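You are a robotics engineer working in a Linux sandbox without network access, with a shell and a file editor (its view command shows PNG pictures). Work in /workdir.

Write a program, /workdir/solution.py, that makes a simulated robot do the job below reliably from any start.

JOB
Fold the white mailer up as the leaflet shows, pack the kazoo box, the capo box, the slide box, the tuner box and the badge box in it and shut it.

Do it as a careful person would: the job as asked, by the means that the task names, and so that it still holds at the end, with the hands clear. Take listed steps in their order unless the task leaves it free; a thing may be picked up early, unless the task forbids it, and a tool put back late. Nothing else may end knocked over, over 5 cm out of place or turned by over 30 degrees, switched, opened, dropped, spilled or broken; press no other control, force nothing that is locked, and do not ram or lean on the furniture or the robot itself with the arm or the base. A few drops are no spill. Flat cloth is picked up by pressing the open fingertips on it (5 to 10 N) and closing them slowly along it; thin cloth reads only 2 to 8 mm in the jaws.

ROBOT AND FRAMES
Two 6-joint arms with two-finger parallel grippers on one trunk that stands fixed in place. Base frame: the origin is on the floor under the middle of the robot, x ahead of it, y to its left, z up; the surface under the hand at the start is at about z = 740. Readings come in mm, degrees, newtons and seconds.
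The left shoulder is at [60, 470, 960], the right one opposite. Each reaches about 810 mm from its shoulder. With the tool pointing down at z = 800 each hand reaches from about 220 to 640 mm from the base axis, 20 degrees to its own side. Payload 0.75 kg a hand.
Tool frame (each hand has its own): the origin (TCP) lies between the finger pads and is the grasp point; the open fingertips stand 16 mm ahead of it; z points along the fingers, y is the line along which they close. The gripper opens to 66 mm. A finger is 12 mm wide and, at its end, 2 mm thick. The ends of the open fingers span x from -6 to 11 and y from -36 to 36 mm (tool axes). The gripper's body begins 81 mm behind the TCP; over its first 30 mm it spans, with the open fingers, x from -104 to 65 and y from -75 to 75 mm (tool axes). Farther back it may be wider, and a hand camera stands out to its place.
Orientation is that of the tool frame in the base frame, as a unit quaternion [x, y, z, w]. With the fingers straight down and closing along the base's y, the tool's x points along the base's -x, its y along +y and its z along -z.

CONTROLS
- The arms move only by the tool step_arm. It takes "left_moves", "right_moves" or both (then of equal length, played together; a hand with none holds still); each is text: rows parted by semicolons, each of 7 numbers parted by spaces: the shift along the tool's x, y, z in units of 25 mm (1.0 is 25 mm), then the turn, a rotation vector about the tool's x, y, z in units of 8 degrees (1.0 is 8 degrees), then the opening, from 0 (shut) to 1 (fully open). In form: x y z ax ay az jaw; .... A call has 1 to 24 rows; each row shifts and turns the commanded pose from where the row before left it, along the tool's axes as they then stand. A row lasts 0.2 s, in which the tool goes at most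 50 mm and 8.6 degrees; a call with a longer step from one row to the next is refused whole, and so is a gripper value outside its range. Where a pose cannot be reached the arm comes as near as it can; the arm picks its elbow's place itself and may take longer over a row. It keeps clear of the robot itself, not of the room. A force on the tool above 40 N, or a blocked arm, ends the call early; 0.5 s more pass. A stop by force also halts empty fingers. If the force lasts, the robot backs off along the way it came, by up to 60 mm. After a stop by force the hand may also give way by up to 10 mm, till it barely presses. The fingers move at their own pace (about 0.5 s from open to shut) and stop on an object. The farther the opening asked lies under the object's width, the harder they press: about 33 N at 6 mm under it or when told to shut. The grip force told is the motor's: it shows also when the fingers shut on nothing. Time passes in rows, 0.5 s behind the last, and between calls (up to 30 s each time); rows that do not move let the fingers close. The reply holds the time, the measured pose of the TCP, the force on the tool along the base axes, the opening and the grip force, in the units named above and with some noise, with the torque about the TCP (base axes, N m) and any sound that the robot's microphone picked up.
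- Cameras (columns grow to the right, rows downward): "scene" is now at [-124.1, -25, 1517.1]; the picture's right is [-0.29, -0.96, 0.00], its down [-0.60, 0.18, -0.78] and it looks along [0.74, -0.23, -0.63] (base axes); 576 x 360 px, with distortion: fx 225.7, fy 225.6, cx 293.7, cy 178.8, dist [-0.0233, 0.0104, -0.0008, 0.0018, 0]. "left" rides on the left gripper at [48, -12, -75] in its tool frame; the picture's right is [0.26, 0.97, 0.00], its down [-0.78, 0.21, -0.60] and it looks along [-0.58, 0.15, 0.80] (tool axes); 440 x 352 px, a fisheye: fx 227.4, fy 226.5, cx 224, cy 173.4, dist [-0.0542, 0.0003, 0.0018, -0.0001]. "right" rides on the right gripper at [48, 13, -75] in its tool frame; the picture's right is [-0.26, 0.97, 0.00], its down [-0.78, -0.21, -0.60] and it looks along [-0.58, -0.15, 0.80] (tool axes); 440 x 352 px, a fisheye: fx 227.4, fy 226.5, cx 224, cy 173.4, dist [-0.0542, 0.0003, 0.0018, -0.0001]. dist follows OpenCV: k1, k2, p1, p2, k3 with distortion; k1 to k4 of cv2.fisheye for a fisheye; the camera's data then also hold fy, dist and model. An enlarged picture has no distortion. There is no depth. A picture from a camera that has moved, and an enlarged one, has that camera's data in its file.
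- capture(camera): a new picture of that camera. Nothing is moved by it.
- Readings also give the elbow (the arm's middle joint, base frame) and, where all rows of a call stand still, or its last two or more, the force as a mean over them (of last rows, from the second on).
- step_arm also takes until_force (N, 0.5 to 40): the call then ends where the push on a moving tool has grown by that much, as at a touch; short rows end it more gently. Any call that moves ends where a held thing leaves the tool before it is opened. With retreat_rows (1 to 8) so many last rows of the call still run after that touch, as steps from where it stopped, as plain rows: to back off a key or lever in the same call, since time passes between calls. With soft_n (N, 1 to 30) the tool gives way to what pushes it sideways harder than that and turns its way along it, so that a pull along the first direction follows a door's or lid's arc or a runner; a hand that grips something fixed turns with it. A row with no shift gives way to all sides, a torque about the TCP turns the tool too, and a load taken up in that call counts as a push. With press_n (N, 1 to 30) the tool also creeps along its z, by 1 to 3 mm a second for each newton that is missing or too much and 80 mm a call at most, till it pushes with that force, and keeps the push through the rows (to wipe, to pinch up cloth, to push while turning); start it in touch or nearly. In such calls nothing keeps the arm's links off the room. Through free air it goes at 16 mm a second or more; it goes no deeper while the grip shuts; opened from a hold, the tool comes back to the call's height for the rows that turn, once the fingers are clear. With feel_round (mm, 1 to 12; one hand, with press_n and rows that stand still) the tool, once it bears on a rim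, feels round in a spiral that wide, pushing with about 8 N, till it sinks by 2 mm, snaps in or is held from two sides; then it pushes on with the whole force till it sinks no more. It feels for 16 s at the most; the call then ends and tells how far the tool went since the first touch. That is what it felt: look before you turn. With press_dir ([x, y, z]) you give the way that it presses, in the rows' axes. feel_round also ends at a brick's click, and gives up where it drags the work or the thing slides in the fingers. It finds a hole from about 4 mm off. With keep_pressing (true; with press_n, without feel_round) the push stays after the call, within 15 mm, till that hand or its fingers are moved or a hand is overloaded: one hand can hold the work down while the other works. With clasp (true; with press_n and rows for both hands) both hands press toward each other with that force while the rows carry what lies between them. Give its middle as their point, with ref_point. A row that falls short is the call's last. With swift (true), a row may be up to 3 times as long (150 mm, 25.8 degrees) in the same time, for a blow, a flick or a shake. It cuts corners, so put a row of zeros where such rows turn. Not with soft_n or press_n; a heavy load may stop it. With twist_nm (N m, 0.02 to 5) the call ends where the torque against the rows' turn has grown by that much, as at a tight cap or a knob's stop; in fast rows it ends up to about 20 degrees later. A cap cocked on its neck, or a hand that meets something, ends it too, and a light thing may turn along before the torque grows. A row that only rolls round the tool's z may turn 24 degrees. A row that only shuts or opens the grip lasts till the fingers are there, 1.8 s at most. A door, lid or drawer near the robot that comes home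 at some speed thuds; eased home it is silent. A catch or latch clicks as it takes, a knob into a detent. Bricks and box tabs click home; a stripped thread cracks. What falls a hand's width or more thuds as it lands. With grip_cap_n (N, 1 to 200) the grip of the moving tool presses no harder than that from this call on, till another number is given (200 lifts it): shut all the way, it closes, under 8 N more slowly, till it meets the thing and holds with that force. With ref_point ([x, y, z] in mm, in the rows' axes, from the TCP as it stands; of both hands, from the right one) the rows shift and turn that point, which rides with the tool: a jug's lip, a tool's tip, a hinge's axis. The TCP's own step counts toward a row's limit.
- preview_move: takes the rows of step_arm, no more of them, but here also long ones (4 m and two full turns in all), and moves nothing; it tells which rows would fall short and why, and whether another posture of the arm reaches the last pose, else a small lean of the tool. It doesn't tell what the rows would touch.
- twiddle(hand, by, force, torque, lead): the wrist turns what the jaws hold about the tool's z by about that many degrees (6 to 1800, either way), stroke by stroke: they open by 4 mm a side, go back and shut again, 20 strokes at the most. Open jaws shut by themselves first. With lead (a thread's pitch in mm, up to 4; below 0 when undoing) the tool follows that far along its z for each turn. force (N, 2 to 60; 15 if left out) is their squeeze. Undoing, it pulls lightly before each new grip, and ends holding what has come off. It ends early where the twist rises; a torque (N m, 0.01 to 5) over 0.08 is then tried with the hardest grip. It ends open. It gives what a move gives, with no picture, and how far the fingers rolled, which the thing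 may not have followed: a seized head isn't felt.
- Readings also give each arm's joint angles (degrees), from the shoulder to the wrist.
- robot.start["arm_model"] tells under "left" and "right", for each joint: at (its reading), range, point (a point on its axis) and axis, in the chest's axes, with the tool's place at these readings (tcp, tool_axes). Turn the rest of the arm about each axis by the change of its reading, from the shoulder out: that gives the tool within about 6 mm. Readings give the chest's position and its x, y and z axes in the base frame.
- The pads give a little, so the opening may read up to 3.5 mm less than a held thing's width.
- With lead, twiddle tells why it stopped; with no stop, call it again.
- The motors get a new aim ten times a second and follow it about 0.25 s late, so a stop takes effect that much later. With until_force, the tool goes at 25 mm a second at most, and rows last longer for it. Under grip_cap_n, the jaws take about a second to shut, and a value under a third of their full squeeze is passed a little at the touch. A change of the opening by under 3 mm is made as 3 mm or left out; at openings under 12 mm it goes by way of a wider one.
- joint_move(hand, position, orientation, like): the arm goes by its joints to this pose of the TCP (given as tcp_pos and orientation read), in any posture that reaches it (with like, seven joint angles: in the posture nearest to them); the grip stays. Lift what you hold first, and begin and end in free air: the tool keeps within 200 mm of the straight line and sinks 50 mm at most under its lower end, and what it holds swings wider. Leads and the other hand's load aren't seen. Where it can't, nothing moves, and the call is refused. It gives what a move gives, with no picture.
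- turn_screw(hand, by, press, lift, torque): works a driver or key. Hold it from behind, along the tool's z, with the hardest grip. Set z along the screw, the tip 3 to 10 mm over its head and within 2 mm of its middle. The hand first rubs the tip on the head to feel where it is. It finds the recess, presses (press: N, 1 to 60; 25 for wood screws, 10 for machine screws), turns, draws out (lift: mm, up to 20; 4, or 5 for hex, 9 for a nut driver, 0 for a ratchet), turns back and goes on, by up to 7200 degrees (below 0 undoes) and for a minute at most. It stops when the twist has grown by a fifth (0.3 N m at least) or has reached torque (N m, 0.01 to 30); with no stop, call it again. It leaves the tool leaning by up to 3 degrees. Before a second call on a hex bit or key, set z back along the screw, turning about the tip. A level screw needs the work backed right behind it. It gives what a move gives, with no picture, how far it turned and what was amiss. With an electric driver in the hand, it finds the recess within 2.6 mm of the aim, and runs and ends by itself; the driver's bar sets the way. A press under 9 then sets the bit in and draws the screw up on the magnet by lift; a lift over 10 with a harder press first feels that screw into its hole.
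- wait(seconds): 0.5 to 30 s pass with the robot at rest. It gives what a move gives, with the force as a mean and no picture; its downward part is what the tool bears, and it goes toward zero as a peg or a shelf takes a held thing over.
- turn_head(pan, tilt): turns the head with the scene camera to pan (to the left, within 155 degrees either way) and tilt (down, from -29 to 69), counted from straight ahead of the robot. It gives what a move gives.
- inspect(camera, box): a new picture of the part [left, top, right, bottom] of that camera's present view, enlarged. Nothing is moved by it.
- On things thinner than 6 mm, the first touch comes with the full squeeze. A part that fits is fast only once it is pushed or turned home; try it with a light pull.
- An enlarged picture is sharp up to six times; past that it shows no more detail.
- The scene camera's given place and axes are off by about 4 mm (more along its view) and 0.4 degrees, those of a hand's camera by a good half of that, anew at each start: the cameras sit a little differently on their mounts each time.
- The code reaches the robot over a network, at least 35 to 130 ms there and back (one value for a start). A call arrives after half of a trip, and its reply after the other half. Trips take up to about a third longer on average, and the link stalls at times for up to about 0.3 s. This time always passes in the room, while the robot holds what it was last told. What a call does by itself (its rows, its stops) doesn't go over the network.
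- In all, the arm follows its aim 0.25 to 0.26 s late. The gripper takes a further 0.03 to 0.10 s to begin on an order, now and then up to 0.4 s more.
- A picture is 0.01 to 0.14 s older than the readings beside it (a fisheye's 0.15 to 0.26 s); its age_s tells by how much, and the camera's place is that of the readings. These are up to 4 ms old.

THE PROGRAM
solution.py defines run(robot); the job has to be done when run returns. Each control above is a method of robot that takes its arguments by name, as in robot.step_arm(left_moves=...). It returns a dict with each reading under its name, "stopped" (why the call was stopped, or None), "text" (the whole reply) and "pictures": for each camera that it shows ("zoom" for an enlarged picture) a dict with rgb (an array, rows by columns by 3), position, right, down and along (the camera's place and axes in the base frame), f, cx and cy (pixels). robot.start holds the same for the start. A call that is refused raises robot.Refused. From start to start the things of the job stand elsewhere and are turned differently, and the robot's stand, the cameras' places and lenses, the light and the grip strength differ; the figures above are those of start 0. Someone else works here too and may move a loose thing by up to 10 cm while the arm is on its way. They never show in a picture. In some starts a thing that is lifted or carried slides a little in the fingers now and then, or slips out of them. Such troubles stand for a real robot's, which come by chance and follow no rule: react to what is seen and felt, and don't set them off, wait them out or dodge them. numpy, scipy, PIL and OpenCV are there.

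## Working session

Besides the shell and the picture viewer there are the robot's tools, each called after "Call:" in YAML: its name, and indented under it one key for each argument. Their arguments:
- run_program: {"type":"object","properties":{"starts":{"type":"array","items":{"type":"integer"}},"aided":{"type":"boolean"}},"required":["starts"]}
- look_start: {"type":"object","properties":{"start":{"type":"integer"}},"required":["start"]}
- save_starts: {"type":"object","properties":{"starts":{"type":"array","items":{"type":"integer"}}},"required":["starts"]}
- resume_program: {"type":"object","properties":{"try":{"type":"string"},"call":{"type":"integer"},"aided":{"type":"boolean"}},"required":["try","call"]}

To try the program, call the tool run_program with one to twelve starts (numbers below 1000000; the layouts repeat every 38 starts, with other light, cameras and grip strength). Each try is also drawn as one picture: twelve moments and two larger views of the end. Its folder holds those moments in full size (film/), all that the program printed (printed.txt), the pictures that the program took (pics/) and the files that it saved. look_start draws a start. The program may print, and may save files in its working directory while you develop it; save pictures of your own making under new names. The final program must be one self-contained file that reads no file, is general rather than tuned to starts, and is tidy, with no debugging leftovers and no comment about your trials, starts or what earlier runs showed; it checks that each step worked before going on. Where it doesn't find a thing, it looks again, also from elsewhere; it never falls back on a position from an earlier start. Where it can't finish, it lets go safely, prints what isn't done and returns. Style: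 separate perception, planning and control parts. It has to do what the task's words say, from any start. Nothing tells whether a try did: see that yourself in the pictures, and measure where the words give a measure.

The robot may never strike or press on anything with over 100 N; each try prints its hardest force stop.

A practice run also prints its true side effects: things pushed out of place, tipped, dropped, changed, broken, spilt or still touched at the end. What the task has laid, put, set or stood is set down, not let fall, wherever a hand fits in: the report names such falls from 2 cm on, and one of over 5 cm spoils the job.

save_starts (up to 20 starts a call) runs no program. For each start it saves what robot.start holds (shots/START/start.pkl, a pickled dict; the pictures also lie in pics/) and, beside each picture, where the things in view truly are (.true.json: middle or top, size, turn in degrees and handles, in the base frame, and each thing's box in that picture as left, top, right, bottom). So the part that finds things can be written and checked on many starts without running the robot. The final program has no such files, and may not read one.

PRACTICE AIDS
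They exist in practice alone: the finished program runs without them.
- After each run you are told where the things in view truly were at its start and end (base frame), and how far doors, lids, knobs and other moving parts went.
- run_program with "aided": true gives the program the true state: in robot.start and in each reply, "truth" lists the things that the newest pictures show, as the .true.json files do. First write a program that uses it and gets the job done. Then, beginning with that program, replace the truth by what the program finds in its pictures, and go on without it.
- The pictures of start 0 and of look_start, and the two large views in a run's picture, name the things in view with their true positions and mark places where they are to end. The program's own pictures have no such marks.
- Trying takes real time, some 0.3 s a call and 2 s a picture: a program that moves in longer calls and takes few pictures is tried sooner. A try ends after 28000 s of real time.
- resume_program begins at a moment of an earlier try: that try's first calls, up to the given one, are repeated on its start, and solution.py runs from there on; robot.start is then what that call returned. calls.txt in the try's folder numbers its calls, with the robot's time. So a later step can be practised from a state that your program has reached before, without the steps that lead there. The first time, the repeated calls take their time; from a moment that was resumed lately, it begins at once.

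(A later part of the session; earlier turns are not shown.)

Call:
run_program:
  starts: [112,113,114,115,116,117,118,119,120,122,123,139]

```text
start 112: the program ran to its end; ended at 1682 s after 973 calls; force stops 1, the hardest at 40 N; side effects: none; picture: runs/130_start112/film.png
truly, at the start (base frame, mm): white mailer middle [375.0, -339.0, 741.0], turned -179.0 degrees; kazoo box middle [490.0, 62.0, 760.0], turned -112.0 degrees; white mailer inside top [375.0, -341.0, 743.0], turned -179.0 degrees; capo box middle [424.0, 94.0, 759.0], turned -119.0 degrees; slide box middle [358.0, 125.0, 761.0], turned -110.0 degrees; tuner box middle [307.0, 198.0, 760.0], turned -118.0 degrees; badge box middle [269.0, 118.0, 758.0], turned -111.0 degrees; order board middle [383.0, 113.0, 744.0], turned -115.0 degrees; white mailer inner wall middle [371.0, -162.0, 741.0], turned to -0.0 degrees (shut 90.0, open 0.0); white mailer wall top middle [372.0, -191.0, 741.0], turned to -0.0 degrees (shut 90.0, open 0.0); white mailer front wall middle [372.0, -221.0, 741.0], turned to -0.0 degrees (shut 90.0, open 0.0); white mailer right front ear middle [239.0, -224.0, 741.0], turned to -0.0 degrees (shut 90.0, open 0.0); white mailer right side middle [241.0, -342.0, 741.0], turned to 0.0 degrees (shut 90.0, open 0.0); white mailer left front ear middle [505.0, -219.0, 741.0], turned to -0.0 degrees (shut 90.0, open 0.0); white mailer left side middle [508.0, -337.0, 741.0], turned to 0.0 degrees (shut 90.0, open 0.0); orange cloth middle [657.0, 144.0, 757.0], its own corners [[632.0, 242.0, 741.0], [666.0, 168.0, 741.0], [744.0, 56.0, 741.0], [571.0, 135.0, 741.0]], 29% lying open
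truly, at the end (base frame, mm): white mailer inside top [427.0, -212.0, 743.0], turned -176.0 degrees; badge box middle [428.0, -172.0, 752.0], turned 4.0 degrees; white mailer back wall middle [434.0, -302.0, 768.0], turned to 90.2 degrees (shut 90.0, open 0.0); white mailer right lid wing middle [327.0, -220.0, 773.0], turned to 94.0 degrees (shut 90.0, open 0.0); white mailer right side middle [321.0, -219.0, 768.0], turned to 89.3 degrees (shut 90.0, open 0.0); white mailer lid middle [427.0, -215.0, 793.0], turned to 90.5 degrees (shut 90.0, open 0.0)
truly, parts that move: white mailer inner wall turns from 90 (shut) to 0 (open) degrees: -0 at the start, -0 to 109.3 on the way, 98.1 at the end; white mailer wall top turns from 90 (shut) to 0 (open) degrees: -0 at the start, -0.1 to 96.5 on the way, 81 at the end; white mailer front wall turns from 90 (shut) to 0 (open) degrees: -0 at the start, -0.9 to 90.7 on the way, 89.5 at the end; white mailer right front ear turns from 90 (shut) to 0 (open) degrees: -0 at the start, -27.9 to 130.7 on the way, 89.6 at the end; white mailer right side turns from 90 (shut) to 0 (open) degrees: 0 at the start, 0 to 149.1 on the way, 89.3 at the end; white mailer left front ear turns from 90 (shut) to 0 (open) degrees: -0 at the start, -24.1 to 124.6 on the way, 89.6 at the end; white mailer left side turns from 90 (shut) to 0 (open) degrees: 0 at the start, 0 to 146.9 on the way, 89.3 at the end; white mailer back wall turns from 90 (shut) to 0 (open) degrees: -0 at the start, -0.5 to 90.5 on the way, 90.2 at the end
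The mailer is folded, packed and shut.

start 113: the program ran to its end; ended at 1652 s after 1000 calls; force stops 2, the hardest at 47 N; side effects: none; picture: runs/130_start113/film.png
truly, at the start (base frame, mm): white mailer middle [381.0, -214.0, 741.0], turned -171.0 degrees; kazoo box middle [301.0, 91.0, 760.0], turned 109.0 degrees; white mailer inside top [381.0, -216.0, 743.0], turned -171.0 degrees; capo box middle [372.0, 111.0, 759.0], turned 102.0 degrees; slide box middle [442.0, 131.0, 761.0], turned 111.0 degrees; tuner box middle [528.0, 111.0, 760.0], turned 103.0 degrees; badge box middle [503.0, 195.0, 758.0], turned 110.0 degrees; white mailer front wall middle [362.0, -97.0, 741.0], turned to -0.0 degrees (shut 90.0, open 0.0); order board middle [415.0, 124.0, 744.0], turned 106.0 degrees; white mailer wall top middle [357.0, -68.0, 741.0], turned to -0.0 degrees (shut 90.0, open 0.0); white mailer right side middle [250.0, -236.0, 741.0], turned to 0.0 degrees (shut 90.0, open 0.0); white mailer left side middle [512.0, -192.0, 741.0], turned to 0.0 degrees (shut 90.0, open 0.0); white mailer back wall middle [401.0, -331.0, 741.0], turned to -0.0 degrees (shut 90.0, open 0.0); white mailer inner wall middle [352.0, -39.0, 741.0], turned to -0.0 degrees (shut 90.0, open 0.0); white mailer right front ear middle [230.0, -120.0, 741.0], turned to -0.0 degrees (shut 90.0, open 0.0); white mailer left front ear middle [493.0, -76.0, 741.0], turned to -0.0 degrees (shut 90.0, open 0.0)
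truly, at the end (base frame, mm): white mailer inside top [434.0, -217.0, 743.0], turned -176.0 degrees; badge box middle [438.0, -180.0, 752.0], turned -86.0 degrees; white mailer back wall middle [440.0, -306.0, 768.0], turned to 90.0 degrees (shut 90.0, open 0.0); white mailer right lid wing middle [332.0, -224.0, 770.0], turned to 90.6 degrees (shut 90.0, open 0.0); white mailer right side middle [327.0, -222.0, 768.0], turned to 89.5 degrees (shut 90.0, open 0.0); white mailer left back ear middle [517.0, -297.0, 768.0], turned to 89.6 degrees (shut 90.0, open 0.0); white mailer lid middle [434.0, -220.0, 791.0], turned to 92.2 degrees (shut 90.0, open 0.0)
truly, parts that move: white mailer front wall turns from 90 (shut) to 0 (open) degrees: -0 at the start, -0 to 90.7 on the way, 89.5 at the end; white mailer wall top turns from 90 (shut) to 0 (open) degrees: -0 at the start, -0.1 to 97.4 on the way, 81.5 at the end; white mailer right side turns from 90 (shut) to 0 (open) degrees: 0 at the start, 0 to 148.4 on the way, 89.5 at the end; white mailer left side turns from 90 (shut) to 0 (open) degrees: 0 at the start, 0 to 147.9 on the way, 89.5 at the end; white mailer back wall turns from 90 (shut) to 0 (open) degrees: -0 at the start, -1 to 90.5 on the way, 90 at the end; white mailer inner wall turns from 90 (shut) to 0 (open) degrees: -0 at the start, -0 to 109.6 on the way, 97.6 at the end; white mailer right front ear turns from 90 (shut) to 0 (open) degrees: -0 at the start, -28.6 to 129.8 on the way, 89.6 at the end; white mailer left front ear turns from 90 (shut) to 0 (open) degrees: -0 at the start, -27.8 to 136.5 on the way, 89.6 at the end
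The mailer is folded, packed and shut.

start 114: the program ran to its end; ended at 2005 s after 1206 calls; force stops 1, the hardest at 40 N; side effects: none; picture: runs/130_start114/film.png
truly, at the start (base frame, mm): white mailer middle [492.0, -301.0, 741.0], turned -165.0 degrees; kazoo box middle [610.0, 35.0, 760.0], turned -129.0 degrees; white mailer inside top [492.0, -303.0, 743.0], turned -165.0 degrees; capo box middle [556.0, 84.0, 759.0], turned -136.0 degrees; slide box middle [501.0, 133.0, 761.0], turned -127.0 degrees; tuner box middle [473.0, 217.0, 760.0], turned -135.0 degrees; badge box middle [414.0, 151.0, 758.0], turned -128.0 degrees; white mailer right front ear middle [333.0, -222.0, 741.0], turned to -0.0 degrees (shut 90.0, open 0.0); white mailer inner wall middle [446.0, -130.0, 741.0], turned to -0.0 degrees (shut 90.0, open 0.0); white mailer wall top middle [453.0, -158.0, 741.0], turned to -0.0 degrees (shut 90.0, open 0.0); white mailer front wall middle [461.0, -187.0, 741.0], turned to -0.0 degrees (shut 90.0, open 0.0); order board middle [522.0, 114.0, 744.0], turned -132.0 degrees; white mailer right side middle [363.0, -335.0, 741.0], turned to 0.0 degrees (shut 90.0, open 0.0); white mailer left front ear middle [590.0, -153.0, 741.0], turned to -0.0 degrees (shut 90.0, open 0.0); white mailer right back ear middle [393.0, -449.0, 741.0], turned to 0.0 degrees (shut 90.0, open 0.0); white mailer left side middle [620.0, -267.0, 741.0], turned to 0.0 degrees (shut 90.0, open 0.0)
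truly, at the end (base frame, mm): badge box middle [461.0, -115.0, 752.0], turned -85.0 degrees; white mailer back wall middle [467.0, -247.0, 768.0], turned to 90.3 degrees (shut 90.0, open 0.0)
truly, parts that move: white mailer right front ear turns from 90 (shut) to 0 (open) degrees: -0 at the start, -27.4 to 136.7 on the way, 89.6 at the end; white mailer inner wall turns from 90 (shut) to 0 (open) degrees: -0 at the start, -0 to 109.5 on the way, 99.1 at the end; white mailer wall top turns from 90 (shut) to 0 (open) degrees: -0 at the start, -0.1 to 97.3 on the way, 80 at the end; white mailer front wall turns from 90 (shut) to 0 (open) degrees: -0 at the start, -0 to 90.6 on the way, 89.6 at the end; white mailer right side turns from 90 (shut) to 0 (open) degrees: 0 at the start, 0 to 146.9 on the way, 89.4 at the end; white mailer left front ear turns from 90 (shut) to 0 (open) degrees: -0 at the start, -18.3 to 131.3 on the way, 89.6 at the end; white mailer right back ear turns from 90 (shut) to 0 (open) degrees: 0 at the start, -27.5 to 134 on the way, 89.8 at the end; white mailer left side turns from 90 (shut) to 0 (open) degrees: 0 at the start, 0 to 144.8 on the way, 89.4 at the end
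Setback: the kazoo box did not slide.
The mailer is folded, packed and shut.

start 115: the program ran to its end; ended at 1778 s after 1053 calls; force stops 0; side effects: none; picture: runs/130_start115/film.png
truly, at the start (base frame, mm): white mailer middle [473.0, -246.0, 741.0], turned -178.0 degrees; kazoo box middle [419.0, 36.0, 760.0], turned -176.0 degrees; white mailer inside top [473.0, -248.0, 743.0], turned -178.0 degrees; capo box middle [418.0, 109.0, 759.0], turned 177.0 degrees; slide box middle [417.0, 182.0, 761.0], turned -174.0 degrees; tuner box middle [460.0, 260.0, 760.0], turned 178.0 degrees; badge box middle [372.0, 258.0, 758.0], turned -175.0 degrees; order board middle [417.0, 154.0, 744.0], turned -179.0 degrees; white mailer right front ear middle [336.0, -132.0, 741.0], turned to -0.0 degrees (shut 90.0, open 0.0); white mailer right side middle [340.0, -250.0, 741.0], turned to 0.0 degrees (shut 90.0, open 0.0); white mailer wall top middle [468.0, -98.0, 741.0], turned to -0.0 degrees (shut 90.0, open 0.0); white mailer inner wall middle [467.0, -68.0, 741.0], turned to -0.0 degrees (shut 90.0, open 0.0); white mailer front wall middle [469.0, -128.0, 741.0], turned to -0.0 degrees (shut 90.0, open 0.0); white mailer right back ear middle [344.0, -367.0, 741.0], turned to 0.0 degrees (shut 90.0, open 0.0)
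truly, at the end (base frame, mm): badge box middle [481.0, -124.0, 752.0], turned -177.0 degrees; white mailer back wall middle [483.0, -259.0, 768.0], turned to 87.7 degrees (shut 90.0, open 0.0)
truly, parts that move: white mailer right front ear turns from 90 (shut) to 0 (open) degrees: -0 at the start, -31.1 to 130.2 on the way, 89.6 at the end; white mailer right side turns from 90 (shut) to 0 (open) degrees: 0 at the start, 0 to 149.7 on the way, 89.5 at the end; white mailer wall top turns from 90 (shut) to 0 (open) degrees: -0 at the start, -0.1 to 97.4 on the way, 80.3 at the end; white mailer inner wall turns from 90 (shut) to 0 (open) degrees: -0 at the start, -0.1 to 109.8 on the way, 98.8 at the end; white mailer front wall turns from 90 (shut) to 0 (open) degrees: -0 at the start, -0 to 90.6 on the way, 89.5 at the end; white mailer right back ear turns from 90 (shut) to 0 (open) degrees: 0 at the start, -31.4 to 136.1 on the way, 89.5 at the end; white mailer right lid wing turns from 90 (shut) to 0 (open) degrees: 0 at the start, 0 to 163.7 on the way, 88.8 at the end; white mailer lid flap turns from 90 (shut) to 0 (open) degrees: 0 at the start, 0 to 136.5 on the way, 86.3 at the end
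The mailer is folded, packed and shut.

start 116: the program ran to its end; ended at 1907 s after 1088 calls; force stops 0; side effects: none; picture: runs/130_start116/film.png
truly, at the start (base frame, mm): white mailer middle [529.0, -347.0, 741.0], turned 168.0 degrees; kazoo box middle [489.0, 241.0, 760.0], turned 29.0 degrees; white mailer inside top [528.0, -349.0, 743.0], turned 168.0 degrees; capo box middle [521.0, 176.0, 759.0], turned 22.0 degrees; slide box middle [554.0, 110.0, 761.0], turned 31.0 degrees; tuner box middle [548.0, 22.0, 760.0], turned 23.0 degrees; badge box middle [627.0, 61.0, 758.0], turned 30.0 degrees; white mailer right side middle [398.0, -319.0, 741.0], turned to 0.0 degrees (shut 90.0, open 0.0); white mailer front wall middle [553.0, -232.0, 741.0], turned to -0.0 degrees (shut 90.0, open 0.0); white mailer right front ear middle [423.0, -205.0, 741.0], turned to -0.0 degrees (shut 90.0, open 0.0); white mailer back wall middle [504.0, -463.0, 741.0], turned to -0.0 degrees (shut 90.0, open 0.0); white mailer right back ear middle [374.0, -434.0, 741.0], turned to 0.0 degrees (shut 90.0, open 0.0); white mailer wall top middle [560.0, -203.0, 741.0], turned to -0.0 degrees (shut 90.0, open 0.0); white mailer inner wall middle [566.0, -174.0, 741.0], turned to -0.0 degrees (shut 90.0, open 0.0); white mailer left side middle [659.0, -375.0, 741.0], turned to 0.0 degrees (shut 90.0, open 0.0); order board middle [541.0, 135.0, 744.0], turned 26.0 degrees
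truly, at the end (base frame, mm): white mailer middle [460.0, -154.0, 741.0], turned 178.0 degrees; kazoo box middle [522.0, -157.0, 754.0], turned 87.0 degrees; white mailer inside top [459.0, -155.0, 743.0], turned 178.0 degrees; capo box middle [462.0, -183.0, 753.0], turned -92.0 degrees; slide box middle [394.0, -189.0, 755.0], turned 88.0 degrees; tuner box middle [398.0, -117.0, 754.0], turned 178.0 degrees; badge box middle [463.0, -113.0, 752.0], turned -2.0 degrees; white mailer right back ear middle [379.0, -239.0, 768.0], turned to 89.7 degrees (shut 90.0, open 0.0)
truly, parts that move: white mailer right side turns from 90 (shut) to 0 (open) degrees: 0 at the start, 0 to 148.6 on the way, 89.5 at the end; white mailer front wall turns from 90 (shut) to 0 (open) degrees: -0 at the start, -0 to 91.2 on the way, 89.5 at the end; white mailer right front ear turns from 90 (shut) to 0 (open) degrees: -0 at the start, -26.4 to 136.7 on the way, 89.6 at the end; white mailer back wall turns from 90 (shut) to 0 (open) degrees: -0 at the start, -0.8 to 90.5 on the way, 90.1 at the end; white mailer right back ear turns from 90 (shut) to 0 (open) degrees: 0 at the start, -26.6 to 136.1 on the way, 89.7 at the end; white mailer wall top turns from 90 (shut) to 0 (open) degrees: -0 at the start, -0.1 to 97.5 on the way, 80.8 at the end; white mailer inner wall turns from 90 (shut) to 0 (open) degrees: -0 at the start, -0 to 109.1 on the way, 98.3 at the end; white mailer left side turns from 90 (shut) to 0 (open) degrees: 0 at the start, 0 to 150.5 on the way, 89.5 at the end
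The mailer is folded, packed and shut.

start 117: the program ran to its end; ended at 1826 s after 1036 calls; force stops 0; side effects: none; picture: runs/130_start117/film.png
truly, at the start (base frame, mm): white mailer middle [397.0, -288.0, 741.0], turned -170.0 degrees; kazoo box middle [361.0, 11.0, 760.0], turned 158.0 degrees; white mailer inside top [397.0, -290.0, 743.0], turned -170.0 degrees; capo box middle [392.0, 76.0, 759.0], turned 151.0 degrees; slide box middle [423.0, 142.0, 761.0], turned 160.0 degrees; tuner box middle [496.0, 193.0, 760.0], turned 152.0 degrees; badge box middle [417.0, 231.0, 758.0], turned 159.0 degrees; order board middle [411.0, 117.0, 744.0], turned 155.0 degrees; white mailer front wall middle [376.0, -171.0, 741.0], turned to -0.0 degrees (shut 90.0, open 0.0); white mailer wall top middle [371.0, -142.0, 741.0], turned to -0.0 degrees (shut 90.0, open 0.0); white mailer inner wall middle [365.0, -113.0, 741.0], turned to -0.0 degrees (shut 90.0, open 0.0); white mailer right front ear middle [245.0, -196.0, 741.0], turned to -0.0 degrees (shut 90.0, open 0.0); white mailer left front ear middle [507.0, -149.0, 741.0], turned to -0.0 degrees (shut 90.0, open 0.0); white mailer right side middle [266.0, -311.0, 741.0], turned to 0.0 degrees (shut 90.0, open 0.0); white mailer left side middle [528.0, -265.0, 741.0], turned to 0.0 degrees (shut 90.0, open 0.0); white mailer back wall middle [417.0, -404.0, 741.0], turned to -0.0 degrees (shut 90.0, open 0.0)
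truly, at the end (base frame, mm): badge box middle [449.0, -150.0, 752.0], turned 3.0 degrees; white mailer back wall middle [453.0, -275.0, 768.0], turned to 90.2 degrees (shut 90.0, open 0.0)
truly, parts that move: white mailer front wall turns from 90 (shut) to 0 (open) degrees: -0 at the start, -0 to 90.7 on the way, 89.5 at the end; white mailer wall top turns from 90 (shut) to 0 (open) degrees: -0 at the start, -0.1 to 96.9 on the way, 80.7 at the end; white mailer inner wall turns from 90 (shut) to 0 (open) degrees: -0 at the start, -0 to 108.8 on the way, 98.4 at the end; white mailer right front ear turns from 90 (shut) to 0 (open) degrees: -0 at the start, -28.6 to 129.6 on the way, 89.6 at the end; white mailer left front ear turns from 90 (shut) to 0 (open) degrees: -0 at the start, -39.3 to 140.5 on the way, 89.6 at the end; white mailer right side turns from 90 (shut) to 0 (open) degrees: 0 at the start, 0 to 149.6 on the way, 89.3 at the end; white mailer left side turns from 90 (shut) to 0 (open) degrees: 0 at the start, 0 to 149.1 on the way, 89.3 at the end; white mailer back wall turns from 90 (shut) to 0 (open) degrees: -0 at the start, -0.9 to 90.5 on the way, 90.2 at the end
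The mailer is folded, packed and shut.

start 118: the program ran to its end; ended at 1759 s after 1006 calls; force stops 0; side effects: none; picture: runs/130_start118/film.png
truly, at the start (base frame, mm): white mailer middle [469.0, -221.0, 741.0], turned -177.0 degrees; kazoo box middle [527.0, 74.0, 760.0], turned -136.0 degrees; white mailer inside top [469.0, -222.0, 743.0], turned -177.0 degrees; capo box middle [479.0, 129.0, 759.0], turned -143.0 degrees; slide box middle [431.0, 184.0, 761.0], turned -134.0 degrees; tuner box middle [413.0, 271.0, 760.0], turned -142.0 degrees; badge box middle [347.0, 213.0, 758.0], turned -135.0 degrees; order board middle [449.0, 163.0, 744.0], turned -139.0 degrees; white mailer right front ear middle [330.0, -111.0, 741.0], turned to -0.0 degrees (shut 90.0, open 0.0); white mailer right side middle [336.0, -228.0, 741.0], turned to 0.0 degrees (shut 90.0, open 0.0); white mailer front wall middle [463.0, -102.0, 741.0], turned to -0.0 degrees (shut 90.0, open 0.0); white mailer wall top middle [461.0, -73.0, 741.0], turned to -0.0 degrees (shut 90.0, open 0.0); white mailer inner wall middle [459.0, -43.0, 741.0], turned to -0.0 degrees (shut 90.0, open 0.0); white mailer right back ear middle [343.0, -345.0, 741.0], turned to 0.0 degrees (shut 90.0, open 0.0); white mailer back wall middle [476.0, -339.0, 741.0], turned to -0.0 degrees (shut 90.0, open 0.0); white mailer left front ear middle [596.0, -96.0, 741.0], turned to -0.0 degrees (shut 90.0, open 0.0)
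truly, at the end (base frame, mm): white mailer inside top [416.0, -183.0, 743.0], turned -176.0 degrees; badge box middle [417.0, -144.0, 752.0], turned 95.0 degrees; white mailer back wall middle [422.0, -273.0, 768.0], turned to 90.2 degrees (shut 90.0, open 0.0)
truly, parts that move: white mailer right front ear turns from 90 (shut) to 0 (open) degrees: -0 at the start, -25.2 to 131.8 on the way, 89.6 at the end; white mailer right side turns from 90 (shut) to 0 (open) degrees: 0 at the start, 0 to 148.4 on the way, 89.3 at the end; white mailer front wall turns from 90 (shut) to 0 (open) degrees: -0 at the start, -0 to 90.6 on the way, 89.5 at the end; white mailer wall top turns from 90 (shut) to 0 (open) degrees: -0 at the start, -0.1 to 96.4 on the way, 80.1 at the end; white mailer inner wall turns from 90 (shut) to 0 (open) degrees: -0 at the start, -0.1 to 109.7 on the way, 99 at the end; white mailer right back ear turns from 90 (shut) to 0 (open) degrees: 0 at the start, -25.3 to 123.7 on the way, 89.7 at the end; white mailer back wall turns from 90 (shut) to 0 (open) degrees: -0 at the start, -0.9 to 90.5 on the way, 90.2 at the end; white mailer left front ear turns from 90 (shut) to 0 (open) degrees: -0 at the start, -28.7 to 132.6 on the way, 89.6 at the end
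Setback: the flap stands at 1 degrees only.
The mailer is folded, packed and shut.

start 119: the program ran to its end; ended at 1840 s after 1080 calls; force stops 0; side effects: none; picture: runs/130_start119/film.png
truly, at the start (base frame, mm): white mailer middle [451.0, -189.0, 741.0], turned -174.0 degrees; kazoo box middle [492.0, 127.0, 760.0], turned -170.0 degrees; white mailer inside top [451.0, -191.0, 743.0], turned -174.0 degrees; capo box middle [484.0, 199.0, 759.0], turned -177.0 degrees; slide box middle [475.0, 272.0, 761.0], turned -168.0 degrees; tuner box middle [510.0, 353.0, 760.0], turned -176.0 degrees; badge box middle [423.0, 343.0, 758.0], turned -169.0 degrees; white mailer right front ear middle [307.0, -85.0, 741.0], turned to -0.0 degrees (shut 90.0, open 0.0); white mailer wall top middle [436.0, -42.0, 741.0], turned to -0.0 degrees (shut 90.0, open 0.0); white mailer inner wall middle [433.0, -12.0, 741.0], turned to -0.0 degrees (shut 90.0, open 0.0); white mailer right side middle [318.0, -202.0, 741.0], turned to 0.0 degrees (shut 90.0, open 0.0); white mailer front wall middle [439.0, -71.0, 741.0], turned to -0.0 degrees (shut 90.0, open 0.0); order board middle [479.0, 244.0, 744.0], turned -173.0 degrees; white mailer right back ear middle [330.0, -319.0, 741.0], turned to 0.0 degrees (shut 90.0, open 0.0); white mailer left front ear middle [572.0, -59.0, 741.0], turned to -0.0 degrees (shut 90.0, open 0.0); white mailer back wall middle [463.0, -307.0, 741.0], turned to -0.0 degrees (shut 90.0, open 0.0)
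truly, at the end (base frame, mm): badge box middle [458.0, -127.0, 752.0], turned 93.0 degrees; white mailer back wall middle [460.0, -258.0, 768.0], turned to 87.7 degrees (shut 90.0, open 0.0)
truly, parts that move: white mailer right front ear turns from 90 (shut) to 0 (open) degrees: -0 at the start, -23.2 to 131.7 on the way, 89.6 at the end; white mailer wall top turns from 90 (shut) to 0 (open) degrees: -0 at the start, -0.1 to 97.4 on the way, 79.8 at the end; white mailer inner wall turns from 90 (shut) to 0 (open) degrees: -0 at the start, -0.1 to 109.6 on the way, 99.3 at the end; white mailer right side turns from 90 (shut) to 0 (open) degrees: 0 at the start, 0 to 146.5 on the way, 89.6 at the end; white mailer front wall turns from 90 (shut) to 0 (open) degrees: -0 at the start, -0 to 90.8 on the way, 89.6 at the end; white mailer right back ear turns from 90 (shut) to 0 (open) degrees: 0 at the start, -23.4 to 125.9 on the way, 89.5 at the end; white mailer left front ear turns from 90 (shut) to 0 (open) degrees: -0 at the start, -24.1 to 128.9 on the way, 89.6 at the end; white mailer back wall turns from 90 (shut) to 0 (open) degrees: -0 at the start, -0.7 to 90.5 on the way, 87.7 at the end
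Setback: the flap stands at -1 degrees only.
The mailer is folded, packed and shut.

start 120: the program ran to its end; ended at 2325 s after 1383 calls; force stops 4, the hardest at 49 N; side effects: none; picture: runs/130_start120/film.png
truly, at the start (base frame, mm): white mailer middle [302.0, -416.0, 741.0], turned 156.0 degrees; kazoo box middle [217.0, 66.0, 760.0], turned 102.0 degrees; white mailer inside top [301.0, -418.0, 743.0], turned 156.0 degrees; capo box middle [289.0, 77.0, 759.0], turned 95.0 degrees; slide box middle [361.0, 88.0, 761.0], turned 104.0 degrees; tuner box middle [444.0, 56.0, 760.0], turned 96.0 degrees; badge box middle [430.0, 143.0, 758.0], turned 103.0 degrees; mailer leaflet middle [619.0, -315.0, 873.0], turned -74.0 degrees; white mailer left front ear middle [471.0, -363.0, 741.0], turned to -0.0 degrees (shut 90.0, open 0.0); white mailer left side middle [423.0, -471.0, 741.0], turned to 0.0 degrees (shut 90.0, open 0.0); white mailer front wall middle [350.0, -308.0, 741.0], turned to -0.0 degrees (shut 90.0, open 0.0); white mailer wall top middle [362.0, -281.0, 741.0], turned to -0.0 degrees (shut 90.0, open 0.0); white mailer inner wall middle [374.0, -254.0, 741.0], turned to 0.0 degrees (shut 90.0, open 0.0); order board middle [333.0, 84.0, 744.0], turned 99.0 degrees; white mailer left back ear middle [375.0, -578.0, 741.0], turned to 0.0 degrees (shut 90.0, open 0.0); white mailer back wall middle [254.0, -524.0, 741.0], turned to -0.0 degrees (shut 90.0, open 0.0)
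truly, at the end (base frame, mm): white mailer middle [361.0, -252.0, 741.0], turned -177.0 degrees; white mailer inside top [361.0, -254.0, 743.0], turned -177.0 degrees; badge box middle [365.0, -209.0, 752.0], turned 93.0 degrees; white mailer back wall middle [366.0, -343.0, 768.0], turned to 90.2 degrees (shut 90.0, open 0.0); white mailer lid middle [362.0, -257.0, 794.0], turned to 90.4 degrees (shut 90.0, open 0.0); white mailer right lid wing middle [261.0, -259.0, 773.0], turned to 94.3 degrees (shut 90.0, open 0.0); white mailer right side middle [255.0, -258.0, 768.0], turned to 89.3 degrees (shut 90.0, open 0.0); white mailer left lid wing middle [462.0, -248.0, 773.0], turned to 92.1 degrees (shut 90.0, open 0.0)
truly, parts that move: white mailer left front ear turns from 90 (shut) to 0 (open) degrees: -0 at the start, -19.5 to 117.1 on the way, 89.6 at the end; white mailer left side turns from 90 (shut) to 0 (open) degrees: 0 at the start, 0 to 145.8 on the way, 89.3 at the end; white mailer front wall turns from 90 (shut) to 0 (open) degrees: -0 at the start, -0 to 90.6 on the way, 89.5 at the end; white mailer wall top turns from 90 (shut) to 0 (open) degrees: -0 at the start, -0.1 to 96.8 on the way, 80.1 at the end; white mailer inner wall turns from 90 (shut) to 0 (open) degrees: 0 at the start, -0.1 to 110.2 on the way, 99 at the end; white mailer left back ear turns from 90 (shut) to 0 (open) degrees: 0 at the start, -19.6 to 126.6 on the way, 89.7 at the end; white mailer back wall turns from 90 (shut) to 0 (open) degrees: -0 at the start, -0.7 to 90.5 on the way, 90.2 at the end; white mailer right side turns from 90 (shut) to 0 (open) degrees: 0 at the start, 0 to 147.7 on the way, 89.3 at the end
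Setback: the near wall stands at 0 degrees only.
Setback: the near wall stands at 13 degrees only.
Setback: the near wing stands at 0 degrees only.
Setback: the near wing stands at 1 degrees only.
Setback: out of reach.
Setback: out of reach.
Setback: the fingers did not get down beside the kazoo box.
Setback: the fingers did not get down beside the kazoo box.
Setback: the slide box has been moved.
The mailer is folded, packed and shut.

start 122: the program ran to its end; ended at 1847 s after 1074 calls; force stops 0; side effects: none; picture: runs/130_start122/film.png
truly, at the start (base frame, mm): white mailer middle [407.0, -175.0, 741.0], turned 165.0 degrees; kazoo box middle [258.0, 251.0, 760.0], turned 105.0 degrees; white mailer inside top [407.0, -177.0, 743.0], turned 165.0 degrees; capo box middle [330.0, 266.0, 759.0], turned 98.0 degrees; slide box middle [401.0, 280.0, 761.0], turned 107.0 degrees; tuner box middle [485.0, 253.0, 760.0], turned 99.0 degrees; badge box middle [468.0, 339.0, 758.0], turned 106.0 degrees; white mailer right front ear middle [309.0, -28.0, 741.0], turned to -0.0 degrees (shut 90.0, open 0.0); white mailer front wall middle [438.0, -61.0, 741.0], turned to -0.0 degrees (shut 90.0, open 0.0); white mailer wall top middle [445.0, -32.0, 741.0], turned to -0.0 degrees (shut 90.0, open 0.0); white mailer inner wall middle [453.0, -4.0, 741.0], turned to -0.0 degrees (shut 90.0, open 0.0); white mailer right side middle [279.0, -141.0, 741.0], turned to 0.0 degrees (shut 90.0, open 0.0); order board middle [374.0, 275.0, 744.0], turned 102.0 degrees; white mailer left front ear middle [566.0, -96.0, 741.0], turned to -0.0 degrees (shut 90.0, open 0.0); white mailer right back ear middle [249.0, -255.0, 741.0], turned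 to 0.0 degrees (shut 90.0, open 0.0); white mailer back wall middle [377.0, -289.0, 741.0], turned to -0.0 degrees (shut 90.0, open 0.0)
truly, at the end (base frame, mm): white mailer inside top [429.0, -180.0, 743.0], turned -176.0 degrees; badge box middle [432.0, -136.0, 752.0], turned -177.0 degrees; white mailer right back ear middle [357.0, -271.0, 768.0], turned to 89.5 degrees (shut 90.0, open 0.0); white mailer back wall middle [435.0, -271.0, 768.0], turned to 87.7 degrees (shut 90.0, open 0.0); order board middle [374.0, 275.0, 744.0], turned 102.0 degrees
truly, parts that move: white mailer right front ear turns from 90 (shut) to 0 (open) degrees: -0 at the start, -23.6 to 131.4 on the way, 89.6 at the end; white mailer front wall turns from 90 (shut) to 0 (open) degrees: -0 at the start, -0 to 90.7 on the way, 89.5 at the end; white mailer wall top turns from 90 (shut) to 0 (open) degrees: -0 at the start, -0.1 to 97.3 on the way, 81.4 at the end; white mailer inner wall turns from 90 (shut) to 0 (open) degrees: -0 at the start, -0.1 to 109.8 on the way, 97.8 at the end; white mailer right side turns from 90 (shut) to 0 (open) degrees: 0 at the start, 0 to 147.5 on the way, 89.5 at the end; white mailer left front ear turns from 90 (shut) to 0 (open) degrees: -0 at the start, -16.9 to 117.1 on the way, 89.6 at the end; white mailer right back ear turns from 90 (shut) to 0 (open) degrees: 0 at the start, -23.8 to 130.2 on the way, 89.5 at the end; white mailer back wall turns from 90 (shut) to 0 (open) degrees: -0 at the start, -0.7 to 90.5 on the way, 87.7 at the end
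The mailer is folded, packed and shut.

start 123: the program ran to its end; ended at 1832 s after 1078 calls; force stops 0; side effects: none; picture: runs/130_start123/film.png
truly, at the start (base frame, mm): white mailer middle [436.0, -203.0, 741.0], turned 164.0 degrees; kazoo box middle [454.0, 289.0, 760.0], turned -10.0 degrees; white mailer inside top [435.0, -204.0, 743.0], turned 164.0 degrees; capo box middle [438.0, 218.0, 759.0], turned -17.0 degrees; slide box middle [421.0, 147.0, 761.0], turned -8.0 degrees; tuner box middle [361.0, 81.0, 760.0], turned -16.0 degrees; badge box middle [447.0, 62.0, 758.0], turned -9.0 degrees; order board middle [427.0, 174.0, 744.0], turned -13.0 degrees; white mailer right side middle [308.0, -166.0, 741.0], turned to 0.0 degrees (shut 90.0, open 0.0); white mailer front wall middle [468.0, -89.0, 741.0], turned to -0.0 degrees (shut 90.0, open 0.0); white mailer back wall middle [404.0, -316.0, 741.0], turned to -0.0 degrees (shut 90.0, open 0.0); white mailer right front ear middle [340.0, -53.0, 741.0], turned to -0.0 degrees (shut 90.0, open 0.0); white mailer right back ear middle [276.0, -279.0, 741.0], turned to 0.0 degrees (shut 90.0, open 0.0); white mailer wall top middle [476.0, -60.0, 741.0], turned to -0.0 degrees (shut 90.0, open 0.0); white mailer inner wall middle [484.0, -32.0, 741.0], turned to -0.0 degrees (shut 90.0, open 0.0); white mailer left side middle [564.0, -239.0, 741.0], turned to 0.0 degrees (shut 90.0, open 0.0)
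truly, at the end (base frame, mm): white mailer middle [447.0, -175.0, 741.0], turned -174.0 degrees; white mailer inside top [447.0, -177.0, 743.0], turned -174.0 degrees; capo box middle [454.0, -206.0, 753.0], turned 97.0 degrees; badge box middle [448.0, -134.0, 752.0], turned 7.0 degrees; white mailer back wall middle [457.0, -266.0, 768.0], turned to 90.2 degrees (shut 90.0, open 0.0)
truly, parts that move: white mailer right side turns from 90 (shut) to 0 (open) degrees: 0 at the start, 0 to 147.6 on the way, 89.3 at the end; white mailer front wall turns from 90 (shut) to 0 (open) degrees: -0 at the start, -0 to 90.6 on the way, 89.6 at the end; white mailer back wall turns from 90 (shut) to 0 (open) degrees: -0 at the start, -0.6 to 90.5 on the way, 90.2 at the end; white mailer right front ear turns from 90 (shut) to 0 (open) degrees: -0 at the start, -24.2 to 131 on the way, 89.6 at the end; white mailer right back ear turns from 90 (shut) to 0 (open) degrees: 0 at the start, -24.3 to 128.9 on the way, 89.8 at the end; white mailer wall top turns from 90 (shut) to 0 (open) degrees: -0 at the start, -0.1 to 96.7 on the way, 79.8 at the end; white mailer inner wall turns from 90 (shut) to 0 (open) degrees: -0 at the start, -0 to 109.7 on the way, 99.3 at the end; white mailer left side turns from 90 (shut) to 0 (open) degrees: 0 at the start, 0 to 144.2 on the way, 89.3 at the end
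The mailer is folded, packed and shut.

start 139: the program ran to its end; ended at 1975 s after 1149 calls; force stops 1, the hardest at 40 N; side effects: none; picture: runs/130_start139/film.png
truly, at the start (base frame, mm): white mailer middle [349.0, -208.0, 741.0], turned 169.0 degrees; kazoo box middle [514.0, 145.0, 760.0], turned -80.0 degrees; white mailer inside top [349.0, -210.0, 743.0], turned 169.0 degrees; capo box middle [442.0, 136.0, 759.0], turned -87.0 degrees; slide box middle [369.0, 127.0, 761.0], turned -78.0 degrees; tuner box middle [287.0, 162.0, 760.0], turned -86.0 degrees; badge box middle [298.0, 74.0, 758.0], turned -79.0 degrees; white mailer front wall middle [372.0, -92.0, 741.0], turned to -0.0 degrees (shut 90.0, open 0.0); white mailer wall top middle [378.0, -63.0, 741.0], turned to -0.0 degrees (shut 90.0, open 0.0); white mailer right front ear middle [242.0, -67.0, 741.0], turned to -0.0 degrees (shut 90.0, open 0.0); white mailer right side middle [218.0, -182.0, 741.0], turned to 0.0 degrees (shut 90.0, open 0.0); white mailer inner wall middle [384.0, -34.0, 741.0], turned to -0.0 degrees (shut 90.0, open 0.0); order board middle [397.0, 131.0, 744.0], turned -83.0 degrees; white mailer back wall middle [325.0, -324.0, 741.0], turned to -0.0 degrees (shut 90.0, open 0.0); white mailer left front ear middle [503.0, -120.0, 741.0], turned to -0.0 degrees (shut 90.0, open 0.0); white mailer left side middle [479.0, -235.0, 741.0], turned to 0.0 degrees (shut 90.0, open 0.0)
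truly, at the end (base frame, mm): tuner box middle [405.0, -114.0, 754.0], turned 5.0 degrees; badge box middle [471.0, -97.0, 752.0], turned -85.0 degrees
truly, parts that move: white mailer front wall turns from 90 (shut) to 0 (open) degrees: -0 at the start, -0 to 90.6 on the way, 89.5 at the end; white mailer wall top turns from 90 (shut) to 0 (open) degrees: -0 at the start, -0.1 to 97.2 on the way, 81.1 at the end; white mailer right front ear turns from 90 (shut) to 0 (open) degrees: -0 at the start, -16.8 to 131.8 on the way, 89.6 at the end; white mailer right side turns from 90 (shut) to 0 (open) degrees: 0 at the start, 0 to 141.6 on the way, 89.6 at the end; white mailer inner wall turns from 90 (shut) to 0 (open) degrees: -0 at the start, -0 to 109.4 on the way, 98 at the end; white mailer back wall turns from 90 (shut) to 0 (open) degrees: -0 at the start, -0.8 to 90.5 on the way, 87.7 at the end; white mailer left front ear turns from 90 (shut) to 0 (open) degrees: -0 at the start, -26.5 to 138 on the way, 89.6 at the end; white mailer left side turns from 90 (shut) to 0 (open) degrees: 0 at the start, 0 to 146.8 on the way, 89.6 at the end
Setback: the far wing stands at 0 degrees only.
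Setback: the far wing stands at 1 degrees only.
The mailer is folded, packed and shut.
```

```bash
cd /workdir; cat tools/last2.py tools/tray.py; python3 tools/last2.py 130; cp view/a.png view/end130.png; python3 tools/tray.py 130; cp view/a.png view/tray130.png
```

```text
import sys, glob, os, cv2, numpy as np
ims=[]
for d in sorted(glob.glob(f'/workdir/runs/{sys.argv[1]}_*'), key=lambda d:int(d.split('start')[-1])):
    z=sorted(glob.glob(d+'/pics/*_zoom.png'), key=lambda p:int(os.path.basename(p).split('_')[0]))
    i=cv2.resize(cv2.imread(z[-2]),(400,250),interpolation=cv2.INTER_AREA)
    cv2.putText(i,os.path.basename(d),(5,18),0,.6,(0,0,255),2); ims.append(i)
while len(ims)%3: ims.append(ims[0]*0)
cv2.imwrite('/workdir/view/a.png',np.vstack([np.hstack(ims[k:k+3]) for k in range(0,len(ims),3)]))
import sys, glob, os, cv2, numpy as np
ims=[]
for d in sorted(glob.glob(f'/workdir/runs/{sys.argv[1]}_*'), key=lambda d:int(d.split('start')[-1])):
    z=sorted(glob.glob(d+'/pics/*_zoom.png'), key=lambda p:int(os.path.basename(p).split('_')[0]))
    num=lambda p:int(os.path.basename(p).split('_')[0])
    hand=max(num(p) for p in glob.glob(d+'/pics/*_left.png')+glob.glob(d+'/pics/*_right.png'))
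    after=[p for p in z if num(p)>hand]
    i=cv2.resize(cv2.imread(after[2] if len(after)>2 else after[0]),(400,250),interpolation=cv2.INTER_AREA)
    cv2.putText(i,os.path.basename(d),(5,18),0,.6,(0,0,255),2); ims.append(i)
while len(ims)%3: ims.append(ims[0]*0)
cv2.imwrite('/workdir/view/a.png',np.vstack([np.hstack(ims[k:k+3]) for k in range(0,len(ims),3)]))
```

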